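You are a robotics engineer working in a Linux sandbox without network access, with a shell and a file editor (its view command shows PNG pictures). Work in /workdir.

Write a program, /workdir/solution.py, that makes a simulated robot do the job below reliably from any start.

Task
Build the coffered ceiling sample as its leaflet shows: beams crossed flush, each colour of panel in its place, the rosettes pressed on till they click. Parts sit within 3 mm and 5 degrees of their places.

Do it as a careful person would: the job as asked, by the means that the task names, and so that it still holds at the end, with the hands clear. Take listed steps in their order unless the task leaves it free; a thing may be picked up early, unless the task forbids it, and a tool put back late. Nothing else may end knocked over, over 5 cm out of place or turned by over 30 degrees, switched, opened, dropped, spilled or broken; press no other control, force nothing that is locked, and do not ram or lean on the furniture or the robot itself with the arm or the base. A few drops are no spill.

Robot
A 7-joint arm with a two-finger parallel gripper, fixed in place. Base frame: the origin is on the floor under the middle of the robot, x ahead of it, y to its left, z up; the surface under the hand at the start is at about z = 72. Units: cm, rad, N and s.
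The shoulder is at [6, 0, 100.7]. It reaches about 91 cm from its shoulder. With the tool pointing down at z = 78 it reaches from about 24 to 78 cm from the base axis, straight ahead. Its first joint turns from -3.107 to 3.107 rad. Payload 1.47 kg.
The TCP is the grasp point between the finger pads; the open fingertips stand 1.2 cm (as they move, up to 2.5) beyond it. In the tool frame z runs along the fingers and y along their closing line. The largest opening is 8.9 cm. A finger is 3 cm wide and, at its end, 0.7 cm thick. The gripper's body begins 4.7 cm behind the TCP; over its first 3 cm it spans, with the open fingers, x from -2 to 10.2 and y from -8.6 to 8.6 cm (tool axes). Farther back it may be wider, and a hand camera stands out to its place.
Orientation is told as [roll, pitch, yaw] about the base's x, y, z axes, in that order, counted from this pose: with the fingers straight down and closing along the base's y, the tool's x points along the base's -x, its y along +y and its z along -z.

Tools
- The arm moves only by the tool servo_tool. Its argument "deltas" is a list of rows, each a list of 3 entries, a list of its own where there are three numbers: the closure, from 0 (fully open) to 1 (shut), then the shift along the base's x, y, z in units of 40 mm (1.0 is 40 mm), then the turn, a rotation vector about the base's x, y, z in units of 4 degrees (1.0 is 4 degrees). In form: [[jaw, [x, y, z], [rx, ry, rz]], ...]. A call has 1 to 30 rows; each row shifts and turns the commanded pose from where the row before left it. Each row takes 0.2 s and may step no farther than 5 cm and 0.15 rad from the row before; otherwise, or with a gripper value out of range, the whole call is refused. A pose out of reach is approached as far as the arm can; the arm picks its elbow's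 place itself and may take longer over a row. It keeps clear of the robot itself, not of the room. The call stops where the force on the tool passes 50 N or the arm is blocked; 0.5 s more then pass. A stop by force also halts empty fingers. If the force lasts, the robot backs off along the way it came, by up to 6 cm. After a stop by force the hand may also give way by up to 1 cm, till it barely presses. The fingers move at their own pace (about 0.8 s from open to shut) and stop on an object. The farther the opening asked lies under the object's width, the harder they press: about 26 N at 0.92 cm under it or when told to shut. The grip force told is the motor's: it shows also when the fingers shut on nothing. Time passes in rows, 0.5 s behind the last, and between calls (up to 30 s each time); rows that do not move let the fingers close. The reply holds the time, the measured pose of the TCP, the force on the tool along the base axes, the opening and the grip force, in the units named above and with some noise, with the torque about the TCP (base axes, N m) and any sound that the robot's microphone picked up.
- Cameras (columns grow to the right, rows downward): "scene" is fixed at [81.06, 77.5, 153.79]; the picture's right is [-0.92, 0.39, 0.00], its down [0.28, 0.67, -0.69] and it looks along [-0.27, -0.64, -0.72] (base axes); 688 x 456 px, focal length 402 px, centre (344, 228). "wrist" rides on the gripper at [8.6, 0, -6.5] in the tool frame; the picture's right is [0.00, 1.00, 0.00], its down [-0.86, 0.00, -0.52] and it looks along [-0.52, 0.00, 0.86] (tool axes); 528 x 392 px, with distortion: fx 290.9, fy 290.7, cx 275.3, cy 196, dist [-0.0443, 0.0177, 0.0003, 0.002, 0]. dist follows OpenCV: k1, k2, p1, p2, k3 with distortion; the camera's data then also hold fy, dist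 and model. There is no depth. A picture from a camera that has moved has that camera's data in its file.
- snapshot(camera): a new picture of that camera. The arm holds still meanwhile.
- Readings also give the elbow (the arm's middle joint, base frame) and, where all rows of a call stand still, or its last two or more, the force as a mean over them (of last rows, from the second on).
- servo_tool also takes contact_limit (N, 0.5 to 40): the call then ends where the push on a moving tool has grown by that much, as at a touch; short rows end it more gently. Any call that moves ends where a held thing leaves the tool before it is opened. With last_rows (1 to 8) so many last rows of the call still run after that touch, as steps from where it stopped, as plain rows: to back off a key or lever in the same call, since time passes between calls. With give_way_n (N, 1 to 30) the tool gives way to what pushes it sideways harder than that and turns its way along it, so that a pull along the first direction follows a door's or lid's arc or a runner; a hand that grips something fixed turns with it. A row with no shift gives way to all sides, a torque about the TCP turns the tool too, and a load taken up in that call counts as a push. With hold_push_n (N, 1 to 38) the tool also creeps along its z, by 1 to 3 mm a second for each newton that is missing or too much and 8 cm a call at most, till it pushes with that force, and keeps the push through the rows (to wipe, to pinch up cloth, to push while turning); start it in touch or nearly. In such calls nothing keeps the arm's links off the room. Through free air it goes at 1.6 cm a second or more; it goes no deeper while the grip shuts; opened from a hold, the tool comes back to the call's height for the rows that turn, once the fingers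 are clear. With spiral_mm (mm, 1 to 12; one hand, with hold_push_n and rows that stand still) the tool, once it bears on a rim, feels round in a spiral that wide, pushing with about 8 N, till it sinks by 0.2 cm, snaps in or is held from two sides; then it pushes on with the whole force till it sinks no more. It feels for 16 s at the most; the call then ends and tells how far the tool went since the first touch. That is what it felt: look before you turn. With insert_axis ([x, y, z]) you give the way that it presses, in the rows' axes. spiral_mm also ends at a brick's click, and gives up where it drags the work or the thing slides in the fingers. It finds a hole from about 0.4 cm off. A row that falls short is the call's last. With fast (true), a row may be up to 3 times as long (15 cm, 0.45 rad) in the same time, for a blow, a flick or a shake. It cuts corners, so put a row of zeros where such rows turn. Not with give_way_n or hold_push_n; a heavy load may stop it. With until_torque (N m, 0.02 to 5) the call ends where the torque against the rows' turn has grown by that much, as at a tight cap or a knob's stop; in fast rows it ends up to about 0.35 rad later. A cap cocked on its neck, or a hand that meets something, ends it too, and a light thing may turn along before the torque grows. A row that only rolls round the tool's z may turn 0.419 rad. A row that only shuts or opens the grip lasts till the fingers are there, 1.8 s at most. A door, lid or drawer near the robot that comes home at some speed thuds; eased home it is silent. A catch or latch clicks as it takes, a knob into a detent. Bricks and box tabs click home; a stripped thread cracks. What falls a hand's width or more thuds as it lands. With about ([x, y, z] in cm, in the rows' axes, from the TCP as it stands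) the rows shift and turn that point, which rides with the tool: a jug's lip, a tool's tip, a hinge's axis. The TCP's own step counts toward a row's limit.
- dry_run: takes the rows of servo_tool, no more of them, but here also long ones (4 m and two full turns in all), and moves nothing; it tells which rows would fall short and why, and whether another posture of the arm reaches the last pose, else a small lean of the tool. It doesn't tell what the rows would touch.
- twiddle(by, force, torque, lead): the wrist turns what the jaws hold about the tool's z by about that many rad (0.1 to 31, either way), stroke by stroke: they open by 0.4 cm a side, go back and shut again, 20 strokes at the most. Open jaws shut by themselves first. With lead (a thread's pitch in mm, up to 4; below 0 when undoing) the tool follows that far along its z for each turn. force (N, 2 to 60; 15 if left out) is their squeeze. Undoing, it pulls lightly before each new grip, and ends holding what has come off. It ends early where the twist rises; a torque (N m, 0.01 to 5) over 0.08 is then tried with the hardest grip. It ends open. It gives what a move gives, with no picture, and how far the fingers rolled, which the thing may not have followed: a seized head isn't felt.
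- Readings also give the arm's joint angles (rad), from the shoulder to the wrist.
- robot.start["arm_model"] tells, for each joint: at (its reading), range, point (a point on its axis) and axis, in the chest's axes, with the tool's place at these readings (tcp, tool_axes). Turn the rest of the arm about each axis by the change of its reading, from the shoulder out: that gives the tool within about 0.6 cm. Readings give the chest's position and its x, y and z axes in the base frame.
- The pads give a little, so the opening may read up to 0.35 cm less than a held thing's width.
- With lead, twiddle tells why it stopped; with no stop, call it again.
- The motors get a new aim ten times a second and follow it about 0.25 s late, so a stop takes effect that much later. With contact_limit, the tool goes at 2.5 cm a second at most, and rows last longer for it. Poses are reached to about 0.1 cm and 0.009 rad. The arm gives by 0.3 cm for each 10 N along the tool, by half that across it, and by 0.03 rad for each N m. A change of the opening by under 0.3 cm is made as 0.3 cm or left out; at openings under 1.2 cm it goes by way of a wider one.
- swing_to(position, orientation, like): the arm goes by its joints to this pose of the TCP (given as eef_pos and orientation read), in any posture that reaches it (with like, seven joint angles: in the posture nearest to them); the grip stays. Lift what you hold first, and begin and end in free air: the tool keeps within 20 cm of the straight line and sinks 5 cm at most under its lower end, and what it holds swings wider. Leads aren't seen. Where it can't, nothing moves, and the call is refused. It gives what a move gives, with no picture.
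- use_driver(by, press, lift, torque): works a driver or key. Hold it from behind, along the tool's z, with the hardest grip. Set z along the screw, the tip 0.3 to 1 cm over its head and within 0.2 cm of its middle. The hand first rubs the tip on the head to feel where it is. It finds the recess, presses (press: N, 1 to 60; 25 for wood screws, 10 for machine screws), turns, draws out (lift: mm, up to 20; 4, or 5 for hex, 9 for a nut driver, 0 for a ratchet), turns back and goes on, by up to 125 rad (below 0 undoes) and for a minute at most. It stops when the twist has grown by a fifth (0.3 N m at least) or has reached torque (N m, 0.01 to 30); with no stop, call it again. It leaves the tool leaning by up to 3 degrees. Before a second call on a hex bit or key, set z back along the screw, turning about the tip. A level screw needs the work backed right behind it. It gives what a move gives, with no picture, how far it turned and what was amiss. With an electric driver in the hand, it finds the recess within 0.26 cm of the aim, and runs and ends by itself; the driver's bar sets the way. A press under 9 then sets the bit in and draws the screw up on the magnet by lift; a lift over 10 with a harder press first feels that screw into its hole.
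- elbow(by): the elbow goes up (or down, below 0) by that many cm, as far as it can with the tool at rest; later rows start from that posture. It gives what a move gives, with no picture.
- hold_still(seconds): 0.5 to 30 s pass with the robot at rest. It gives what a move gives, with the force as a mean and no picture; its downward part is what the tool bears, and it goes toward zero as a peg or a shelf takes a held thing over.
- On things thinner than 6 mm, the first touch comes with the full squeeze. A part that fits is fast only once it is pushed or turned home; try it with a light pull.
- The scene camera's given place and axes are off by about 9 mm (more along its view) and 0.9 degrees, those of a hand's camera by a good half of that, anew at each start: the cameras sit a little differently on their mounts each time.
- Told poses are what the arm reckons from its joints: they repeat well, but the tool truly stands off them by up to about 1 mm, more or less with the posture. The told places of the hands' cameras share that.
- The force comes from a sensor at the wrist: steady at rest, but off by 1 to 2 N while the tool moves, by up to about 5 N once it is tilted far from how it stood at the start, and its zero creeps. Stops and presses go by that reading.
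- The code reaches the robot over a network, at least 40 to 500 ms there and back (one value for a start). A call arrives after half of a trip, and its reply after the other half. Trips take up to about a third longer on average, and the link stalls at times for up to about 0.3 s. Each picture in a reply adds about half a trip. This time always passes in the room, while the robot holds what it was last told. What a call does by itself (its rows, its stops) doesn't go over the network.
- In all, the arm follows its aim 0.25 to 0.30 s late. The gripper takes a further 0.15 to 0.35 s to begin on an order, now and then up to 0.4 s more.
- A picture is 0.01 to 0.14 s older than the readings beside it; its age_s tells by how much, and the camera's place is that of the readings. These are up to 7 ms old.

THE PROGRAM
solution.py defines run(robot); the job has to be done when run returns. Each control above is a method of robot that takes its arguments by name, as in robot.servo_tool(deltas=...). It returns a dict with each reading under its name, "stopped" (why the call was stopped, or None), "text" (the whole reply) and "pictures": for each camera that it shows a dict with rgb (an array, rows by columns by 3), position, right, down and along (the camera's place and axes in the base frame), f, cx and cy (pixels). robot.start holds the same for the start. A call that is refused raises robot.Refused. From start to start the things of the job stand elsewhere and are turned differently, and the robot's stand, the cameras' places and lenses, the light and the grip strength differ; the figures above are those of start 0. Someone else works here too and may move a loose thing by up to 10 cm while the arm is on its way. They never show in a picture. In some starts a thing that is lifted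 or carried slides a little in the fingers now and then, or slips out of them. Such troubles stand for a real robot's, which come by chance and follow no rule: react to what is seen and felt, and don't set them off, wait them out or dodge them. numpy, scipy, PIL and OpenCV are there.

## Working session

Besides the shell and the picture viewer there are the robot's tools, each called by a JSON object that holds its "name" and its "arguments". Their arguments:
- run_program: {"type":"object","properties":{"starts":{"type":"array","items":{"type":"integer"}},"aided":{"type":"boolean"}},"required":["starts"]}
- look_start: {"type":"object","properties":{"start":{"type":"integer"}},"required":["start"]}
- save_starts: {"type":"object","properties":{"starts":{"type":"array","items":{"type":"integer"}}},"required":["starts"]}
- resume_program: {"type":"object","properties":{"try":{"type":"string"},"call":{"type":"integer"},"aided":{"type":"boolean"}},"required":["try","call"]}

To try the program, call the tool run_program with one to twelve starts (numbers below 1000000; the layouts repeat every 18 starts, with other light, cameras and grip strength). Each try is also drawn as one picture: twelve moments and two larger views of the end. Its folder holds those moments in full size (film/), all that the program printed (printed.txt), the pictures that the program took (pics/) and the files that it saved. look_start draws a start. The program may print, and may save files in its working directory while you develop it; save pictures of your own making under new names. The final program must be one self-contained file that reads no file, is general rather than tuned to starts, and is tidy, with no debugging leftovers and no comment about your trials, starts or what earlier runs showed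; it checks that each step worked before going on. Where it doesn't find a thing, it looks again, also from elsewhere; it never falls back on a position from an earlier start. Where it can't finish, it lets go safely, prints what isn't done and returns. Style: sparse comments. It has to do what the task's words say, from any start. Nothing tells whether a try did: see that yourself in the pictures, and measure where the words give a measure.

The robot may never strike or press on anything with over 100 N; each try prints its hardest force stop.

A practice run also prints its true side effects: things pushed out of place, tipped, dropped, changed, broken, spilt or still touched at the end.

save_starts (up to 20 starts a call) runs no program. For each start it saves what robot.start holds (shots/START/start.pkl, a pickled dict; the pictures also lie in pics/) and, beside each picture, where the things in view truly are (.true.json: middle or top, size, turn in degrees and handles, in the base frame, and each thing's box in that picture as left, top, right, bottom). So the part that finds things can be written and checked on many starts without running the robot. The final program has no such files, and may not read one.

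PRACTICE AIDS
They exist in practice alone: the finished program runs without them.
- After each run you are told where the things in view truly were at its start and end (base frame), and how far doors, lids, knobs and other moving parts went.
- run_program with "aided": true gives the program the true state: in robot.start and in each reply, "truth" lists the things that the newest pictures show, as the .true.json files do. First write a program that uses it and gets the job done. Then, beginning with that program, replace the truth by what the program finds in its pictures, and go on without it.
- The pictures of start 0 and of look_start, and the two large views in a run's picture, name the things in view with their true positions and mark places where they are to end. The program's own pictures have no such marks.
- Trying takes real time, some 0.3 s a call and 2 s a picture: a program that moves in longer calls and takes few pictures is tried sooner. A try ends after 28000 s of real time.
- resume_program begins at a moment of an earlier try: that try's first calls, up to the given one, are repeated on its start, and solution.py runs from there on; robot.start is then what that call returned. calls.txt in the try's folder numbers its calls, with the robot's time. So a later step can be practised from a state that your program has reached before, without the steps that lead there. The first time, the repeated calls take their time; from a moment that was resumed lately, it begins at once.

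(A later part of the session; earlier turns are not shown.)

```bash
cd /workdir && ls && cat build.sh && wc -l src/* && cat src/e_job.py
```

```text
build.sh
pics
runs
shots
solution.py
src
start0
tmp
#!/bin/bash
cd /workdir
if [ "$1" = final ]; then cat src/*.py | grep -v '#DBG' > solution.py; else cat src/*.py tmp/dbg.py > solution.py; fi
python3 -c "import ast;ast.parse(open('solution.py').read())"; wc -l solution.py
  225 src/a_geom.py
  374 src/b_view.py
  145 src/c_arm.py
  268 src/d_plan.py
  414 src/e_job.py
 1426 total


# ---------------------------------------------------------------- the job

TABLE = 72.0
SWEEPS = [(54, 28), (60, 0), (66, 36)]
FRAME_VIEWS = [((0, -6, 23), -85, 0), ((0, -3, 14), -45, 10), ((2, 0, 18), 0, 5), ((0, 3, 14), 45, 10), ((0, 6, 23), 85, 0)]
STEADY = np.array([0.15, 0.1, 0.015, 0.004, 0.004, 0.05])
SEATED = np.array([0.3, 0.3, 0.015, 0.01, 0.01, 0.05])
SEARCH = [[0 * X]] + [[r * apply(pose(turn=(first + a) * DEG * Z), X) for a in (0, 180, 90, 270)]
                      for r, first in ((0.1, 0), (0.15, 45), (0.22, 0))]
SLID = np.array([2, 0.1, 2, 0.01, 0.3, 0.05])


class Trouble(Exception):
    """Things aren't as believed, so it takes a new look."""


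class Stuck(Exception):
    """There is no way on."""


class Job:
    def __init__(self, robot):
        self.robot, self.hand, self.arm = robot, Hand(robot), Arm(robot.start)
        self.scene = Scene(self.arm, TABLE)
        self.mount, self.cast = np.eye(4), np.zeros(2)
        self.rng = np.random.default_rng(0)
        self.home = moved(facing(0), (48, 0, TABLE + 38))
        self.failed, self.clicked, self.bias = [], set(), np.zeros(3)

    # ---- getting about

    def travel(self, target, joints):
        """Takes the empty hand to this pose and posture, over whatever is in the way."""
        scene, hand = self.scene, self.hand
        for first, last in sorted(itertools.product((0, 4, 10, 18, 28), repeat=2), key=sum):
            start = scene.track([moved(hand.pose, first * Z)], hand.joints) if first else hand.joints
            end = scene.track([moved(target, last * Z)], joints)
            if start is None or end is None:
                continue
            way = np.linspace(start, end, int(np.abs(end - start).max() / 0.03) + 3)[1:-1]
            if all(scene.arm_fits(q) and scene.hand_fits(self.arm.tool_at(q), hand.width, scene.things(), 1.5) for q in way):
                if ((not first or hand.shift(first * Z)) and hand.swing(moved(target, last * Z), end)
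                        and (not last or hand.follow([target]))):
                    return
                raise Trouble("the hand was stopped on its way")
        raise Trouble("there is no free way for the hand")

    def visit(self, target):
        """A view from this tool pose, in a list that is empty if the hand can't be there."""
        joints = self.scene.reach(target)
        if joints is None or not self.scene.hand_fits(target, OPEN, self.scene.things(), 2.0):
            return []
        self.travel(target, joints)
        self.hand.grip(OPEN)
        return [self.picture()]

    # ---- looking

    def picture(self):
        shot = self.robot.snapshot(camera="wrist")["pictures"]["wrist"]
        return View(shot, self.mount, self.cast, Thing(hand_shapes(self.hand.width)[2], "hand", self.hand.pose))

    def sweep(self, x, tilt):
        poses = [moved(facing(y / 3 * DEG, tilt * DEG), (x, y, TABLE + 32)) for y in (42, 22, 2, -18, -38)]
        return [view for T in poses for view in self.visit(T)]

    def look_at(self, point, distance):
        """Views of a point from the left, the right and above."""
        views = []
        for options in ([(70, 0), (90, 10), (60, 20), (30, 40)], [(0, 5), (0, 20), (0, 35), (0, 55)],
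                        [(-70, 0), (-90, 10), (-60, 20), (-30, 40)]):
            for away, (yaw, tilt) in itertools.product((distance, distance + 8), options):
                T = facing(self.arm.bearing(point) + yaw * DEG, tilt * DEG)
                seen = self.visit(moved(T, point - apply(T, CAMERA + away * GAZE)))
                if seen:
                    views += seen
                    break
        return views

    def survey(self):
        scene, views = self.scene, []
        self.hand.shift(max(0, TABLE + 36 - self.hand.pose[2, 3]) * Z)
        self.hand.swing(self.home, self.arm.posture(self.home))
        for sweep in SWEEPS:
            views += self.sweep(*sweep)
            if not self.cast.any():
                self.cast += np.median([tint_of(v.rgb[:200]) for v in views], axis=(0, 1, 2)) - TABLE_TINT
            self.note_fixtures(scene.frame or find_fixture(FRAME, views, [], TABLE + FLOOR, self.rng), views)
            if scene.frame and scene.leaflet:
                break
        if not scene.frame:
            raise Stuck("the frame isn't to be seen")
        for offset, yaw, tilt in FRAME_VIEWS:
            views += self.visit(moved(facing(yaw * DEG, tilt * DEG), scene.frame.pose[:3, 3] + offset))
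        self.mount, frame = calibrate(scene.frame, views)
        self.note_fixtures(frame, views)
        DEBUG("frame", *between(np.eye(4), frame.pose), "mount", *between(np.eye(4), self.mount), self.cast, scene.leaflet and scene.leaflet.pose[:3, 3])  #DBG
        self.take_stock(views, only_flat=True)
        scene.area = ConvexHull(np.vstack([apply(t.pose, t.shape.corners)[:, :2] for t in scene.parts + [frame]])).equations

    def note_fixtures(self, frame, views):
        scene = self.scene
        if frame:
            scene.frame, scene.table, scene.places = frame, frame.pose[2, 3] - FLOOR, places_in(frame.pose)
            scene.fixtures = [frame, Thing(BOARD, "wood", frame.pose)]
            leaflet = find_fixture(LEAFLET, views, scene.fixtures, scene.table, self.rng) or scene.leaflet
            if leaflet:
                scene.leaflet = Thing(LEAFLET, "print", leaflet.pose)
                scene.fixtures.append(scene.leaflet)

    def seated(self, place, views, others):
        """The part that the views show sitting in this place, or None."""
        part = Thing(place.shape, place.colour, place.pose)
        if gone(part, views, others):
            return None
        seen, score = best_fit(part, views, others, SEATED, reaches=(2.5, 6), span=0)
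        DEBUG("    seated", place.name, round(score, 2), *between(part.pose, seen.pose))  #DBG
        return part if score > SURE and fills(seen, place) else None

    def take_stock(self, views, only_flat=False):
        """Forgets the parts that aren't where they were, and looks around until all are found."""
        scene = self.scene
        for sweep in [None] + SWEEPS:
            views = views + self.sweep(*sweep) if sweep else views
            SAVE("stock", self, views)  #DBG
            scene.parts = [part for part in scene.parts if not gone(part, views, scene.things(part))]
            for place in scene.places if scene.parts else ():
                if not scene.holder(place) and any(lack[:2] == (place.shape, place.colour) for lack in scene.missing()):
                    scene.parts += filter(None, [self.seated(place, views, scene.things())])
            for flat in (True, False) if only_flat else (False,):
                for shape, colour, count in scene.missing():
                    scene.parts += find_parts(shape, colour, count, views, scene.things(), scene.table, flat, self.rng)
            if not scene.missing():
                break

    def held_now(self, load):
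        """Measures how the part sits in the fingers; None if the picture leaves it in doubt."""
        part, held = load.part, load.held
        views, tool, others = [self.picture()], self.hand.pose, self.scene.things(part)
        part.pose = tool @ held
        SAVE("held", self, views, part)  #DBG
        fit, score = best_fit(part, views, others, STEADY, tool[:3, :3], (2.5, 6), span=0)
        starts = [tool @ pose((x, 0, z)) @ held for x in (0, -0.8, 0.8) for z in (0, 0.6, 1.2)]
        slid, slid_score = best_fit(part, views, others, SLID, tool[:3, :3], (6, 14), starts, 3.5)
        DEBUG("    held", np.array([score, slid_score]), *between(held, inv(tool) @ fit.pose), "|", *between(held, inv(tool) @ slid.pose), "SLID" * int(slid_score > score + 0.08))  #DBG
        if slid_score > score + 0.08:
            fit, score = slid, slid_score
        if score < SURE:
            return None
        if part.shape is ROSETTE and norm(fit.middle - part.middle) < 0.25 and angle(fit.pose[:3, 2], part.pose[:3, 2]) < 0.2:
            return held
        return inv(tool) @ fit.pose

    # ---- handling

    def check_hold(self, load):
        load.part.pose = self.hand.pose @ load.held
        if self.hand.width < load.width - 0.6 or "left the tool" in (self.hand.reading["stopped"] or ""):
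            raise Trouble("the part slipped out of the fingers")

    def let_go(self):
        hand = self.hand
        if hand.opening == 0 and hand.width > 0.3:
            hand.grip(hand.width + 0.8)
        hand.follow([hand.pose @ pose(-HOVER * Z)], step=2.0, rest=1)

    def withdraw(self):
        """Lowers whatever is held until it bears, lets go and backs off."""
        hand = self.hand
        hand.follow([], rest=2)
        if hand.opening == 0 and hand.width > 0.3:
            hand.shift((self.scene.table - hand.pose[2, 3]) * Z, step=0.3, contact_limit=3)
        self.let_go()

    def take(self, part, grasp):
        scene, hand = self.scene, self.hand
        self.travel(grasp.tool @ pose(-HOVER * Z), grasp.joints)
        hand.grip(grasp.opening)
        views = [self.picture()]
        SAVE("take", self, views, part)  #DBG
        seen, score = best_fit(part, views, scene.things(part), FLAT)
        DEBUG("    seen", round(score, 2), *between(part.pose, seen.pose), "tilt", round(angle(grasp.tool[:3, 2], -Z) / DEG))  #DBG
        if (score < SURE or norm(seen.middle - part.middle) > 0.7
                or any(gone(other, views, scene.things(other)) for other in scene.loose())):
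            raise Trouble("the parts don't lie as they did")
        held = inv(grasp.tool) @ part.pose
        part.pose = nearest_alike(part.shape, seen.pose, part.pose)
        tool = part.pose @ inv(held)
        for back, step in ((HOVER - 1.5, 0.5), (1.0, 0.4), (0.0, 0.2)):
            if not hand.follow([tool @ pose(-back * Z)], step=step, contact_limit=5):
                break
        miss = (inv(hand.pose) @ tool)[:3, 3]
        if norm(miss) < 0.35:
            hand.grip(0)
            DEBUG("    grip", hand.width, miss, hand.force)  #DBG
            if abs(hand.width - grasp.width) < 0.4:
                return Load(part, pose(miss * (1, 0, 1)) @ held, grasp.width)
        self.failed.append(grasp.tool)
        raise Trouble("the fingers didn't get hold of the part")

    def carry(self, load, end):
        scene, hand = self.scene, self.hand
        way = scene.route(hand.pose, end, load)
        if scene.track(way + [end], hand.joints) is None:
            self.failed.append(hand.pose)
            raise Trouble("the arm can't carry the part there")
        arrived = hand.follow(way[:1], step=1.5) and hand.follow(way[1:], rest=1)
        self.check_hold(load)
        if not arrived:
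            raise Trouble("the hand was stopped on its way")

    def bring(self, load, aim):
        """Carries the part until it is seen to hang above its goal. aim gives the tool's last pose, or None."""
        for _ in range(4):
            tool = aim(load)
            if tool is None:
                return None
            self.carry(load, tool)
            before, held = load.held, self.held_now(load)
            if held is None:
                return None
            load.held, load.part.pose = held, self.hand.pose @ held
            shift, turn = between(before, held)
            if norm(shift) < 0.25 and norm(turn) < 3 * DEG:
                return tool @ before @ inv(held)
        return None

    def set_down(self, load, up, place):
        scene, hand, part = self.scene, self.hand, load.part
        tool = self.bring(load, lambda load: scene.rest_for(load, up, place))
        if tool is None:
            raise Trouble("the part can't be set down as planned")
        hand.settle(moved(tool, 0.8 * Z), 0.1)
        hand.shift(-2 * Z, step=0.15, contact_limit=3)
        self.check_hold(load)
        self.let_go()
        views = [self.picture()]
        SAVE("rest", self, views, part)  #DBG
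        seen, score = best_fit(laid_flat(part, scene.table), views, scene.things(part), FLAT)
        DEBUG("    rests", round(score, 2), seen.middle, seen.pose[2, :3])  #DBG
        if score < SURE + 0.1:
            raise Trouble("the part moved as it was set down")
        part.pose = seen.pose

    def wiggle(self, radius):
        """Works a part that has caught to and fro under a light push."""
        middle = moved(self.hand.pose, -0.12 * Z)
        circle = [moved(middle, radius * apply(pose(turn=a * DEG * Z), X)) for a in range(0, 400, 36)]
        twists = [moved(middle, turn=side * radius / 8 * Z) for side in (1, 1, -1, -1, 0)]
        self.hand.follow([middle] + circle + twists)

    def lower(self, tool, place):
        """Lowers the part into its place; False if it stays on top of something."""
        hand = self.hand

        def left():
            return hand.pose[2, 3] - tool[2, 3]

        steps = [moved(tool, (place.entry + rise) * Z) for rise in (0.9, 0.55) if left() > place.entry + rise]
        if not (all(hand.follow([T], step=0.3, contact_limit=4) for T in steps)
                and hand.settle(moved(tool, (place.entry + 0.28) * Z))):
            return False
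        if place.shape is ROSETTE:
            hand.shift(-0.7 * Z, step=0.04, contact_limit=1.5)
            DEBUG("    down", between(tool, hand.pose)[0], hand.force, hand.reading["stopped"] is not None)  #DBG
            return left() < 0.55
        hand.shift(-0.9 * Z, step=0.08, contact_limit=2.5)
        if left() > place.entry - 0.3:
            DEBUG("    down top", between(tool, hand.pose)[0], hand.force, hand.reading["stopped"] is not None)  #DBG
            return False
        for radius in (0, 0.1, 0.14, 0.18, 0.22):
            if radius:
                self.wiggle(radius)
            hand.shift(-(left() + 0.35) * Z, step=0.14, contact_limit=4)
            DEBUG("    down", radius, between(tool, hand.pose)[0], hand.force, hand.reading["stopped"] is not None)  #DBG
            if left() < 0.25 or hand.width < 1:
                break
        return left() < 0.25

    def insert(self, load, place):
        scene, hand = self.scene, self.hand
        for offsets in SEARCH:
            tool = self.bring(load, lambda load: scene.seat_for(load, place, 20 * DEG))
            if tool is None:
                break
            for offset in offsets:
                offset = tool[:3, :3] @ offset * (1, 1, 0)
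                entered = self.lower(moved(tool, self.bias + offset), place)
                self.check_hold(load)
                if entered:
                    self.bias = np.clip(self.bias + offset / 2, -0.1, 0.1)
                    return self.leave_in_place(load.part, place)
                hand.shift(0.3 * Z)
        self.set_down(load, place.pose[2, :3], place)

    def press(self, place, limit):
        """Pushes down, step by step, until a click is heard or the force nears the limit."""
        hand = self.hand
        hand.sounds, idle = "", hand.force
        for _ in range(14):
            push = hand.force - idle
            if push[2] > limit or not hand.shift(push * (0.01, 0.01, 0) - 0.25 * Z):
                break
            DEBUG("    press", hand.pose[:3, 3], hand.force)  #DBG
            if "snap" in hand.sounds or "click" in hand.sounds:
                self.clicked.add(place.name)
                hand.shift(-0.15 * Z)
                break
        hand.shift((hand.force - idle)[2] / 30 * Z)

    def press_home(self, place):
        """Presses a rosette that sits on its pin with the shut fingertips."""
        hand, top = self.hand, apply(place.pose, ROSETTE.high[2] * Z)
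        tool = moved(facing(self.arm.bearing(top)), top + (fingertip(0) + 2) * Z)
        self.travel(tool, self.arm.posture(tool))
        hand.grip(0)
        hand.settle(moved(tool, -1.2 * Z), 0.08)
        hand.shift(-1.2 * Z, step=0.1, contact_limit=3)
        self.press(place, 38)
        self.let_go()
        if place.name not in self.clicked:
            raise Trouble("no click was heard")

    def leave_in_place(self, part, place):
        scene = self.scene
        if part.shape is ROSETTE:
            self.press(place, 18)
        part.pose = place.pose
        self.let_go()
        views = [self.picture()]
        SAVE("placed", self, views, part)  #DBG
        if not self.seated(place, views, scene.things(part)) and place.name not in self.clicked:
            raise Trouble("the part doesn't sit in its place")

    # ---- the steps

    def undone(self):
        return [place for place in self.scene.places
                if not self.scene.holder(place) or (place.shape is ROSETTE and place.name not in self.clicked)]

    def choose(self, place):
        """The part to move next for this place, the place it is meant for, and the plan for it."""
        scene = self.scene

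        def fits(part, place):
            return part.shape is place.shape and part.colour == place.colour

        def effort(part):
            return norm(part.middle - scene.frame.middle) + 50 * angle(part.pose[2, :3], place.pose[2, :3])

        astray = sorted(filter(scene.over_frame, scene.loose()), key=lambda part: -part.middle[2])
        wanted = astray or sorted((part for part in scene.loose() if fits(part, place)), key=effort)
        in_the_way = [other for part in wanted for other in scene.parts
                      if other not in wanted and (other.shape is PANEL or other in scene.loose())
                      and other.distance(apply(part.pose, part.shape.skin)).min() < 1.5]
        for part in wanted + in_the_way:
            direct = part in wanted and fits(part, place)
            goal = place if direct else [p for p in scene.places if fits(part, p)][-1]
            grasp, up = scene.plan(part, goal, self.failed, direct)
            if grasp is not None:
                return part, goal, grasp, up
        SAVE("stuck", self, [], wanted[0] if wanted else None)  #DBG
        self.failed.clear()
        scene.parts = [part for part in scene.parts if part not in wanted]
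        raise Trouble("the hand can't get at the part" if wanted else "no such part is to be seen",
                      *(part.middle for part in wanted[:1]))

    def advance(self, place):
        scene, part = self.scene, None
        try:
            if scene.holder(place):
                part = scene.holder(place)
                return self.press_home(place)
            part, goal, grasp, up = self.choose(place)
            DEBUG(place.name, "from", part.middle, part.pose[2, :3], "up", up, self.hand.reading["time_s"])  #DBG
            load = self.take(part, grasp)
            scene.parts = [other for other in scene.parts if not rides_on(other, part)]
            if up is None:
                self.insert(load, goal)
            else:
                self.set_down(load, up, goal)
            if scene.missing():
                self.take_stock(self.look_at(part.middle, 24))
        except Trouble as trouble:
            print(f"{place.name}: {trouble.args[0]}")
            self.withdraw()
            spot = part.middle if part else (*trouble.args[1:], scene.frame.middle)[0]
            scene.parts = [other for other in scene.parts if other is not part]
            self.take_stock(self.look_at(np.r_[spot[:2], scene.table + 2], 32))

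    def build(self):
        self.survey()
        tries = Counter()
        while self.undone():
            place = self.undone()[0]
            tries[place.name] += 1
            if tries[place.name] > 12:
                raise Stuck(f"the {place.name} won't go in")
            self.advance(place)
            if not self.undone():
                self.take_stock(self.look_at(self.scene.frame.middle, 36))


def run(robot):
    job = Job(robot)
    try:
        job.build()
    except (Stuck, Trouble, robot.Refused) as reason:
        print("Giving up:", reason)
        job.withdraw()
    undone = [place.name for place in job.undone()]
    print("Not done: " + ", ".join(undone) if undone else "The ceiling sample is built.")
```

```bash
cd /workdir && cat src/a_geom.py src/c_arm.py
```

```text
"""Builds the coffered ceiling sample: lower beams, upper beams, panels, rosettes.

Lengths are in cm. A pose is a 4 x 4 matrix, in the base frame unless said otherwise.
"""
import heapq
import itertools
from collections import Counter, namedtuple
from functools import lru_cache

import cv2
import numpy as np
from numpy.linalg import inv, norm
from scipy.optimize import least_squares
from scipy.spatial import ConvexHull, cKDTree
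from scipy.spatial.transform import Rotation

X, Y, Z = np.eye(3)
DEG = np.pi / 180


# ---------------------------------------------------------------- geometry

def pose(shift=(0, 0, 0), turn=(0, 0, 0)):
    T = np.eye(4)
    T[:3, :3] = cv2.Rodrigues(np.array(turn, float))[0]
    T[:3, 3] = shift
    return T


def from_axes(x, y, z, origin):
    return np.vstack([np.c_[x, y, z, origin], [0, 0, 0, 1]])


def apply(T, points):
    return np.asarray(points) @ T[:3, :3].T + T[:3, 3]


def moved(T, shift=(0, 0, 0), turn=(0, 0, 0)):
    """T turned about its own origin and shifted, both in the outer axes."""
    out = pose(turn=turn) @ T
    out[:3, 3] = T[:3, 3] + shift
    return out


def between(A, B):
    """The shift and turn that take pose A to pose B."""
    return B[:3, 3] - A[:3, 3], Rotation.from_matrix(B[:3, :3] @ A[:3, :3].T).as_rotvec()


def unit(v):
    return v / np.maximum(norm(v, axis=-1, keepdims=True), 1e-9)


def dot(a, b):
    return (a * b).sum(-1)


def angle(a, b):
    return np.arccos(np.clip(dot(unit(a), unit(b)), -1, 1))


def box(xs, ys, zs):
    return list(itertools.product(xs, ys, zs))


def lathe(profile, x=0.0, y=0.0, sides=20):
    turns = np.arange(sides) * 2 * np.pi / sides
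    return [(x + r * np.cos(a), y + r * np.sin(a), z) for r, z in profile for a in turns]


def square_ring(inner, outer, zs):
    bars = [(inner, outer), (-outer, -inner)]
    return [box(b, (-outer, outer), zs) for b in bars] + [box((-outer, outer), b, zs) for b in bars]


class Shape:
    """A union of convex pieces, with sample points along its edges and over its skin."""

    def __init__(self, pieces, rings=(), spacing=0.5, roughness=0.025):
        self.roughness = roughness
        hulls = [ConvexHull(np.array(p, float)) for p in pieces]
        self.planes = [np.unique(h.equations.round(5) + 0.0, axis=0) for h in hulls]
        self.corners = np.vstack([h.points for h in hulls])
        self.low, self.high = self.corners.min(0), self.corners.max(0)
        self.middle = (self.low + self.high) / 2
        self.edges = np.concatenate([self._edges(h) for h in hulls] + [self._ring(*r) for r in rings])
        self.sharp = np.abs(dot(self.edges[:, 2], self.edges[:, 3]) - 0.8) > 0.1999
        skin = np.concatenate([self._skin(h, spacing) for h in hulls])
        skin = skin[self.distance(skin[:, 0] + 0.03 * skin[:, 1]) > 0.01]
        skin = skin[np.unique((skin[:, 0] / spacing).round(), axis=0, return_index=True)[1]]
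        self.skin = np.vstack([skin[:, 0], self.corners])
        core = skin[:, 0] - 0.2 * skin[:, 1]
        self.core = np.random.default_rng(0).permutation(core[self.distance(core) < -0.1])

    def _edges(self, hull):
        """Rows of point, direction and the normals of the two faces that meet there."""
        rows = []
        for i, k in np.argwhere(hull.neighbors > np.arange(len(hull.neighbors))[:, None]):
            n1, n2 = hull.equations[[i, hull.neighbors[i, k]], :3]
            if n1 @ n2 < 0.9998:
                a, b = hull.points[np.delete(hull.simplices[i], k)]
                count = max(1, int(min(6 * norm(b - a) ** 0.5, 5 * norm(b - a))))
                rows += [(a + (b - a) * (t + 0.5) / count, unit(b - a), n1, n2) for t in range(count)]
        rows = np.array(rows)
        for own, other in ((2, 3), (3, 2)):
            n, m = rows[:, own], rows[:, other]
            inward = unit(n * dot(n, m)[:, None] - m)
            rows = rows[self.distance(rows[:, 0] + 0.02 * n + 0.04 * inward) > 0.01]
        return rows

    @staticmethod
    def _ring(centre, normal, radius):
        turns = np.linspace(0, 2 * np.pi, int(8 + 24 * radius), endpoint=False)
        out = np.c_[np.cos(turns), np.sin(turns), 0 * turns]
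        return np.array([(centre + radius * o, np.cross(Z, o), normal, normal) for o in out])

    @staticmethod
    def _skin(hull, spacing):
        out = []
        for (a, b, c), plane in zip(hull.points[hull.simplices], hull.equations):
            n = int(max(norm(a - b), norm(b - c), norm(c - a)) / spacing) + 1
            i, j = np.triu_indices(n + 1)
            points = a + np.outer(i, b - a) / n + np.outer(j - i, c - a) / n
            out.append(np.stack([points, np.broadcast_to(plane[:3], points.shape)], 1))
        return np.concatenate(out)

    def distance(self, points):
        """Signed distance; too small rather than too large beyond an edge."""
        return np.min([(points @ p[:, :3].T + p[:, 3]).max(-1) for p in self.planes], axis=0)

    def cast(self, eye, rays, grow=0.0):
        """How many ray lengths each ray goes before it enters the shape."""
        rays = np.where(np.abs(rays) < 1e-9, 1e-9, rays)
        a, b = (self.low - grow - eye) / rays, (self.high + grow - eye) / rays
        near = np.flatnonzero(np.minimum(a, b).max(1) < np.maximum(a, b).min(1))
        out = np.full(len(rays), np.inf)
        for planes in self.planes if len(near) else ():
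            rate = planes[:, :3] @ rays[near].T + 1e-12
            t = (grow - planes[:, :3] @ eye - planes[:, 3])[:, None] / rate
            enter = np.where(rate < 0, t, -np.inf).max(0)
            leave = np.where(rate > 0, t, np.inf).min(0)
            out[near] = np.minimum(out[near], np.where((enter < leave) & (enter > 0), enter, np.inf))
        return out


class Thing:
    def __init__(self, shape, colour, where):
        self.shape, self.colour, self.pose = shape, colour, where

    def at(self, where):
        return Thing(self.shape, self.colour, where)

    @property
    def middle(self):
        return apply(self.pose, self.shape.middle)

    def distance(self, points, limit=3.0):
        """Distance of each point; only a lower bound where it is beyond the limit."""
        local = apply(inv(self.pose), points)
        out = np.maximum(self.shape.low - local, local - self.shape.high).max(-1)
        near = out < limit
        if near.any():
            out[near] = self.shape.distance(local[near])
        return out


def first_hit(things, eye, rays, grow=0.0):
    """For each ray, how far it goes and the colour of the thing that it meets."""
    reach, colour = np.full(len(rays), np.inf), np.full(len(rays), "", "U5")
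    for thing in things:
        back = inv(thing.pose)
        t = thing.shape.cast(apply(back, eye), rays @ back[:3, :3].T, grow)
        colour[t < reach] = thing.colour
        reach = np.minimum(reach, t)
    return reach, colour


# ---------------------------------------------------------------- the kit and the hand

PIN = 4.6
PIN_TOP = 3.8
FLOOR = 2.0
RIM = 3.0
CROSSINGS = list(itertools.product((-PIN, PIN), repeat=2))

FRAME = Shape(square_ring(12.82, 14.98, (0.12, RIM - 0.07)), spacing=1.0)
BOARD = Shape([box((-15, 15), (-15, 15), (-FLOOR, 0))]
              + [lathe([(0.3, 0), (0.3, PIN_TOP)], x, y, 8) for x, y in CROSSINGS], spacing=3.0)
BEAM = Shape([box((-12.7, 12.7), (-1, 1), (-1.5, 0))]
             + [box(xs, (-1, 1), (0, 1.5)) for xs in ((-12.7, -5.65), (-3.55, 3.55), (5.65, 12.7))],
             rings=[(np.array([x, 0, z]), n, 0.34) for x in (-PIN, PIN) for z, n in ((0, Z), (-1.5, -Z))])
PANEL = Shape([box((-3.5, 3.5), (-3.5, 3.5), (0, 0.6)), lathe([(0.8, 0.6), (0.8, 2.9), (0.3, 3.6)])]
              + square_ring(2.6, 3.1, (0.6, 0.9)))
ROSETTE = Shape([lathe([(1.2, 0), (1.25, 1.02), (0.75, 1.45), (0.2, 1.6)], sides=36)],
                rings=[(0.9 * Z, Z, 1.26), (0 * Z, -Z, 0.36)], spacing=0.3, roughness=0.06)
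LEAFLET = Shape([box((0, -0.5), (-21.2, 21.2), (0,)) + box((-14.7, -15.2), (-21.2, 21.2), (26.5,))], spacing=1.0)


def fingertip(width):
    """How far the fingertips stand beyond the TCP at this opening."""
    return np.interp(width, [0, 1.8, 2.7, 3.6, 4.5, 6.2, 7.5, 8.9], [2.42, 2.5, 2.48, 2.43, 2.35, 2.05, 1.7, 1.2])


@lru_cache(None)
def _hand_shapes(width):
    y, tip = width / 2, fingertip(width)
    finger = [box((-1.55, 1.55), (y, y + 0.75), (tip - 4.4, tip)),
              box((-1.0, 1.0), (y + 0.3, y + 1.45), (tip - 6, tip - 1.5))]
    knuckle = box((-1.6, 1.6), (y, y + 1.7), (tip - 4.1,)) + box((-1.6, 1.6), (y - 0.2, y + 4.3), (tip - 6.5, -7))
    body = [box((-2.9, 2.9), (-5.3, 5.3), (-15, -5.5)), box((-5.3, -2.9), (-2.3, 2.3), (-13.2, -7.8)),
            lathe([(4.6, -29), (4.6, -14)], sides=10)]
    camera = [box((7, 10.8), (-1.8, 1.8), (-10, -5.2)), box((2.9, 9), (-1, 1), (-12.5, -8.5))]

    def pair(pieces):
        return [np.array(p) * (1, side, 1) for p in pieces for side in (1, -1)]

    return (Shape(pair(finger), spacing=0.4), Shape(pair([knuckle]) + body + camera, spacing=1.2),
            Shape(pair(finger + [knuckle]), spacing=3.0))


def hand_shapes(width):
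    """The fingers, the rest of the hand, and the part of it that the wrist camera sees."""
    return _hand_shapes(round(float(width), 1))




# ---------------------------------------------------------------- the arm

OPEN = 8.9
CAMERA, GAZE = np.array([8.6, 0, -6.5]), np.array([-0.44, 0, 0.9])
UNTURNED = from_axes(-X, Y, -Z, (0, 0, 0))
LINK_BALLS = [(1, (6, 7.5, 2), 5.5), (1, (6, 6, 10), 5), (1, (6, 1, 17), 5), (2, (7, 0, 23), 4.8),
              (2, (11.25, 3.5, 29.3), 5.2), (3, (11.25, -5.5, 29.3), 5), (3, (6, -6, 36), 4.5),
              (3, (3.5, 0, 42), 4.8), (4, (3.5, 0, 50), 4.3), (4, (3.5, -4, 57), 4.3),
              (4, (3.5, -7, 63.5), 4.5), (5, (3.5, 0, 63.5), 5), (5, (-4.1, 0, 64), 4.5)]


def facing(yaw, tilt=0.0):
    """The tool with its camera towards this bearing and its fingers tilted that way from straight down."""
    return pose(turn=yaw * Z) @ pose(turn=-tilt * Y) @ pose(turn=np.pi * X)


class Arm:
    """The arm's kinematics; its links are balls, given for all joints at zero."""

    def __init__(self, start):
        model = start["arm_model"]
        chest = from_axes(*start["chest axes"], start["chest position"])
        self.at, self.range = np.array(model["at"]), np.array(model["range"])
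        self.points = apply(chest, model["point"])
        self.axes = unit(np.array(model["axis"]) @ chest[:3, :3].T)
        self.tool = chest @ from_axes(*model["tool_axes"], model["tcp"])
        self.shoulder = self.points[1]
        upright = self.links(np.zeros(7))
        self.balls = [(k, apply(inv(upright[k]) @ chest, centre)) for k, centre, _ in LINK_BALLS]
        self.radii = np.array([radius for _, _, radius in LINK_BALLS])

    def links(self, joints):
        out, T = [], np.eye(4)
        for turn, point, axis in zip(joints - self.at, self.points, self.axes):
            step = pose(turn=turn * axis)
            step[:3, 3] = point - step[:3, :3] @ point
            T = T @ step
            out.append(T)
        return np.array(out)

    def tool_at(self, joints):
        return self.links(joints)[-1] @ self.tool

    def centres(self, joints):
        links = self.links(joints)
        return np.array([apply(links[k], centre) for k, centre in self.balls])

    def bearing(self, point):
        x, y = point[:2] - self.shoulder[:2]
        return np.arctan2(y, x)

    def solve(self, target, joints, free=np.ones(7), slack=0.0):
        """The joint angles for this tool pose that lie nearest to the given ones, or None."""
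        if norm(apply(target, -24.7 * Z) - self.shoulder) > 72.5:
            return None
        for _ in range(25):
            links = self.links(joints)
            tool = links[-1] @ self.tool
            shift, turn = between(tool, target)
            miss = np.r_[shift / 30, turn]
            if norm(miss) < 1e-3:
                inside = (joints > self.range[:, 0] + 0.1) & (joints < self.range[:, 1] - 0.1)
                return joints if inside.all() and joints[3] > 0.62 - slack else None
            axes = np.einsum("kij,kj->ki", links[:, :3, :3], self.axes)
            points = np.einsum("kij,kj->ki", links[:, :3, :3], self.points) + links[:, :3, 3]
            rates = np.c_[np.cross(axes, tool[:3, 3] - points) / 30, axes].T * free
            step = rates.T @ np.linalg.solve(rates @ rates.T + 3e-4 * np.eye(6), miss)
            joints = joints + step * min(1, 0.6 / np.abs(step).max())
        return None

    def posture(self, target, swivel=0.0):
        """Joint angles with the elbow up, or swung sideways by this angle of the third joint."""
        joints = np.array([self.bearing(apply(target, -24.7 * Z)), 0.5, 0, 1.6, 0, 1.0, 0])
        joints[6] = np.clip(-between(self.tool_at(joints), target)[1][2], -2.8, 2.8)
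        joints[2] = swivel
        return self.solve(target, joints, np.array([1, 1, 0.1, 1, 1, 1, 1]))


class Hand:
    """Moves the tool; every move counts from where the tool was last measured."""

    def __init__(self, robot):
        self.robot, self.reading, self.opening = robot, robot.start, OPEN
        self.sounds = ""

    @property
    def pose(self):
        turn = Rotation.from_euler("xyz", self.reading["orientation"]).as_rotvec()
        return pose(self.reading["eef_pos"], turn) @ UNTURNED

    @property
    def joints(self):
        return np.array(self.reading["joint angles"])

    @property
    def width(self):
        return self.reading["gripper_width"]

    @property
    def force(self):
        return np.array(self.reading["wrist_force"])

    def follow(self, poses, step=3.0, rest=0, **options):
        """Goes through these poses in rows of at most step; False if the robot stopped on the way."""
        jaw = float(np.clip(1 - self.opening / OPEN, 0, 1))
        rows = []
        for here, there in zip([self.pose] + poses, poses):
            shift, turn = between(here, there)
            count = int(max(norm(shift) / step, norm(turn) / 0.12)) + 1
            rows += [[jaw, (shift / count / 4).tolist(), (turn / count / (4 * DEG)).tolist()]] * count
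        rows += [[jaw, [0, 0, 0], [0, 0, 0]]] * rest
        for first in range(0, len(rows), 30):
            self.reading = self.robot.servo_tool(deltas=rows[first:first + 30], **options)
            self.sounds += str(self.reading.get("heard", ""))
            EXTRA(self.reading)  #DBG
            if self.reading["stopped"]:
                return False
        return True

    def shift(self, by, **options):
        return self.follow([moved(self.pose, by)], **options)

    def settle(self, target, within=0.035):
        """Works the play out of the joints until the tool is at the target; False if it touches something."""
        for _ in range(6):
            shift, turn = between(self.pose, target)
            if norm(shift * (1, 1, 0.3)) < within and norm(turn) < within / 7:
                break
            if not self.follow([moved(self.pose, 0.8 * shift, 0.7 * turn)], contact_limit=8):
                return False
        return True

    def grip(self, opening):
        self.opening = opening
        self.follow([], rest=2)

    def swing(self, target, joints):
        orientation = Rotation.from_matrix((target @ UNTURNED)[:3, :3]).as_euler("xyz")
        self.reading = self.robot.swing_to(position=target[:3, 3].tolist(), orientation=orientation.tolist(),
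                                           like=joints.tolist())
        EXTRA(self.reading)  #DBG
        if np.abs(self.joints - joints).max() > 0.3: DEBUG("      swing off", joints, self.joints)  #DBG
        return not self.reading["stopped"]
```

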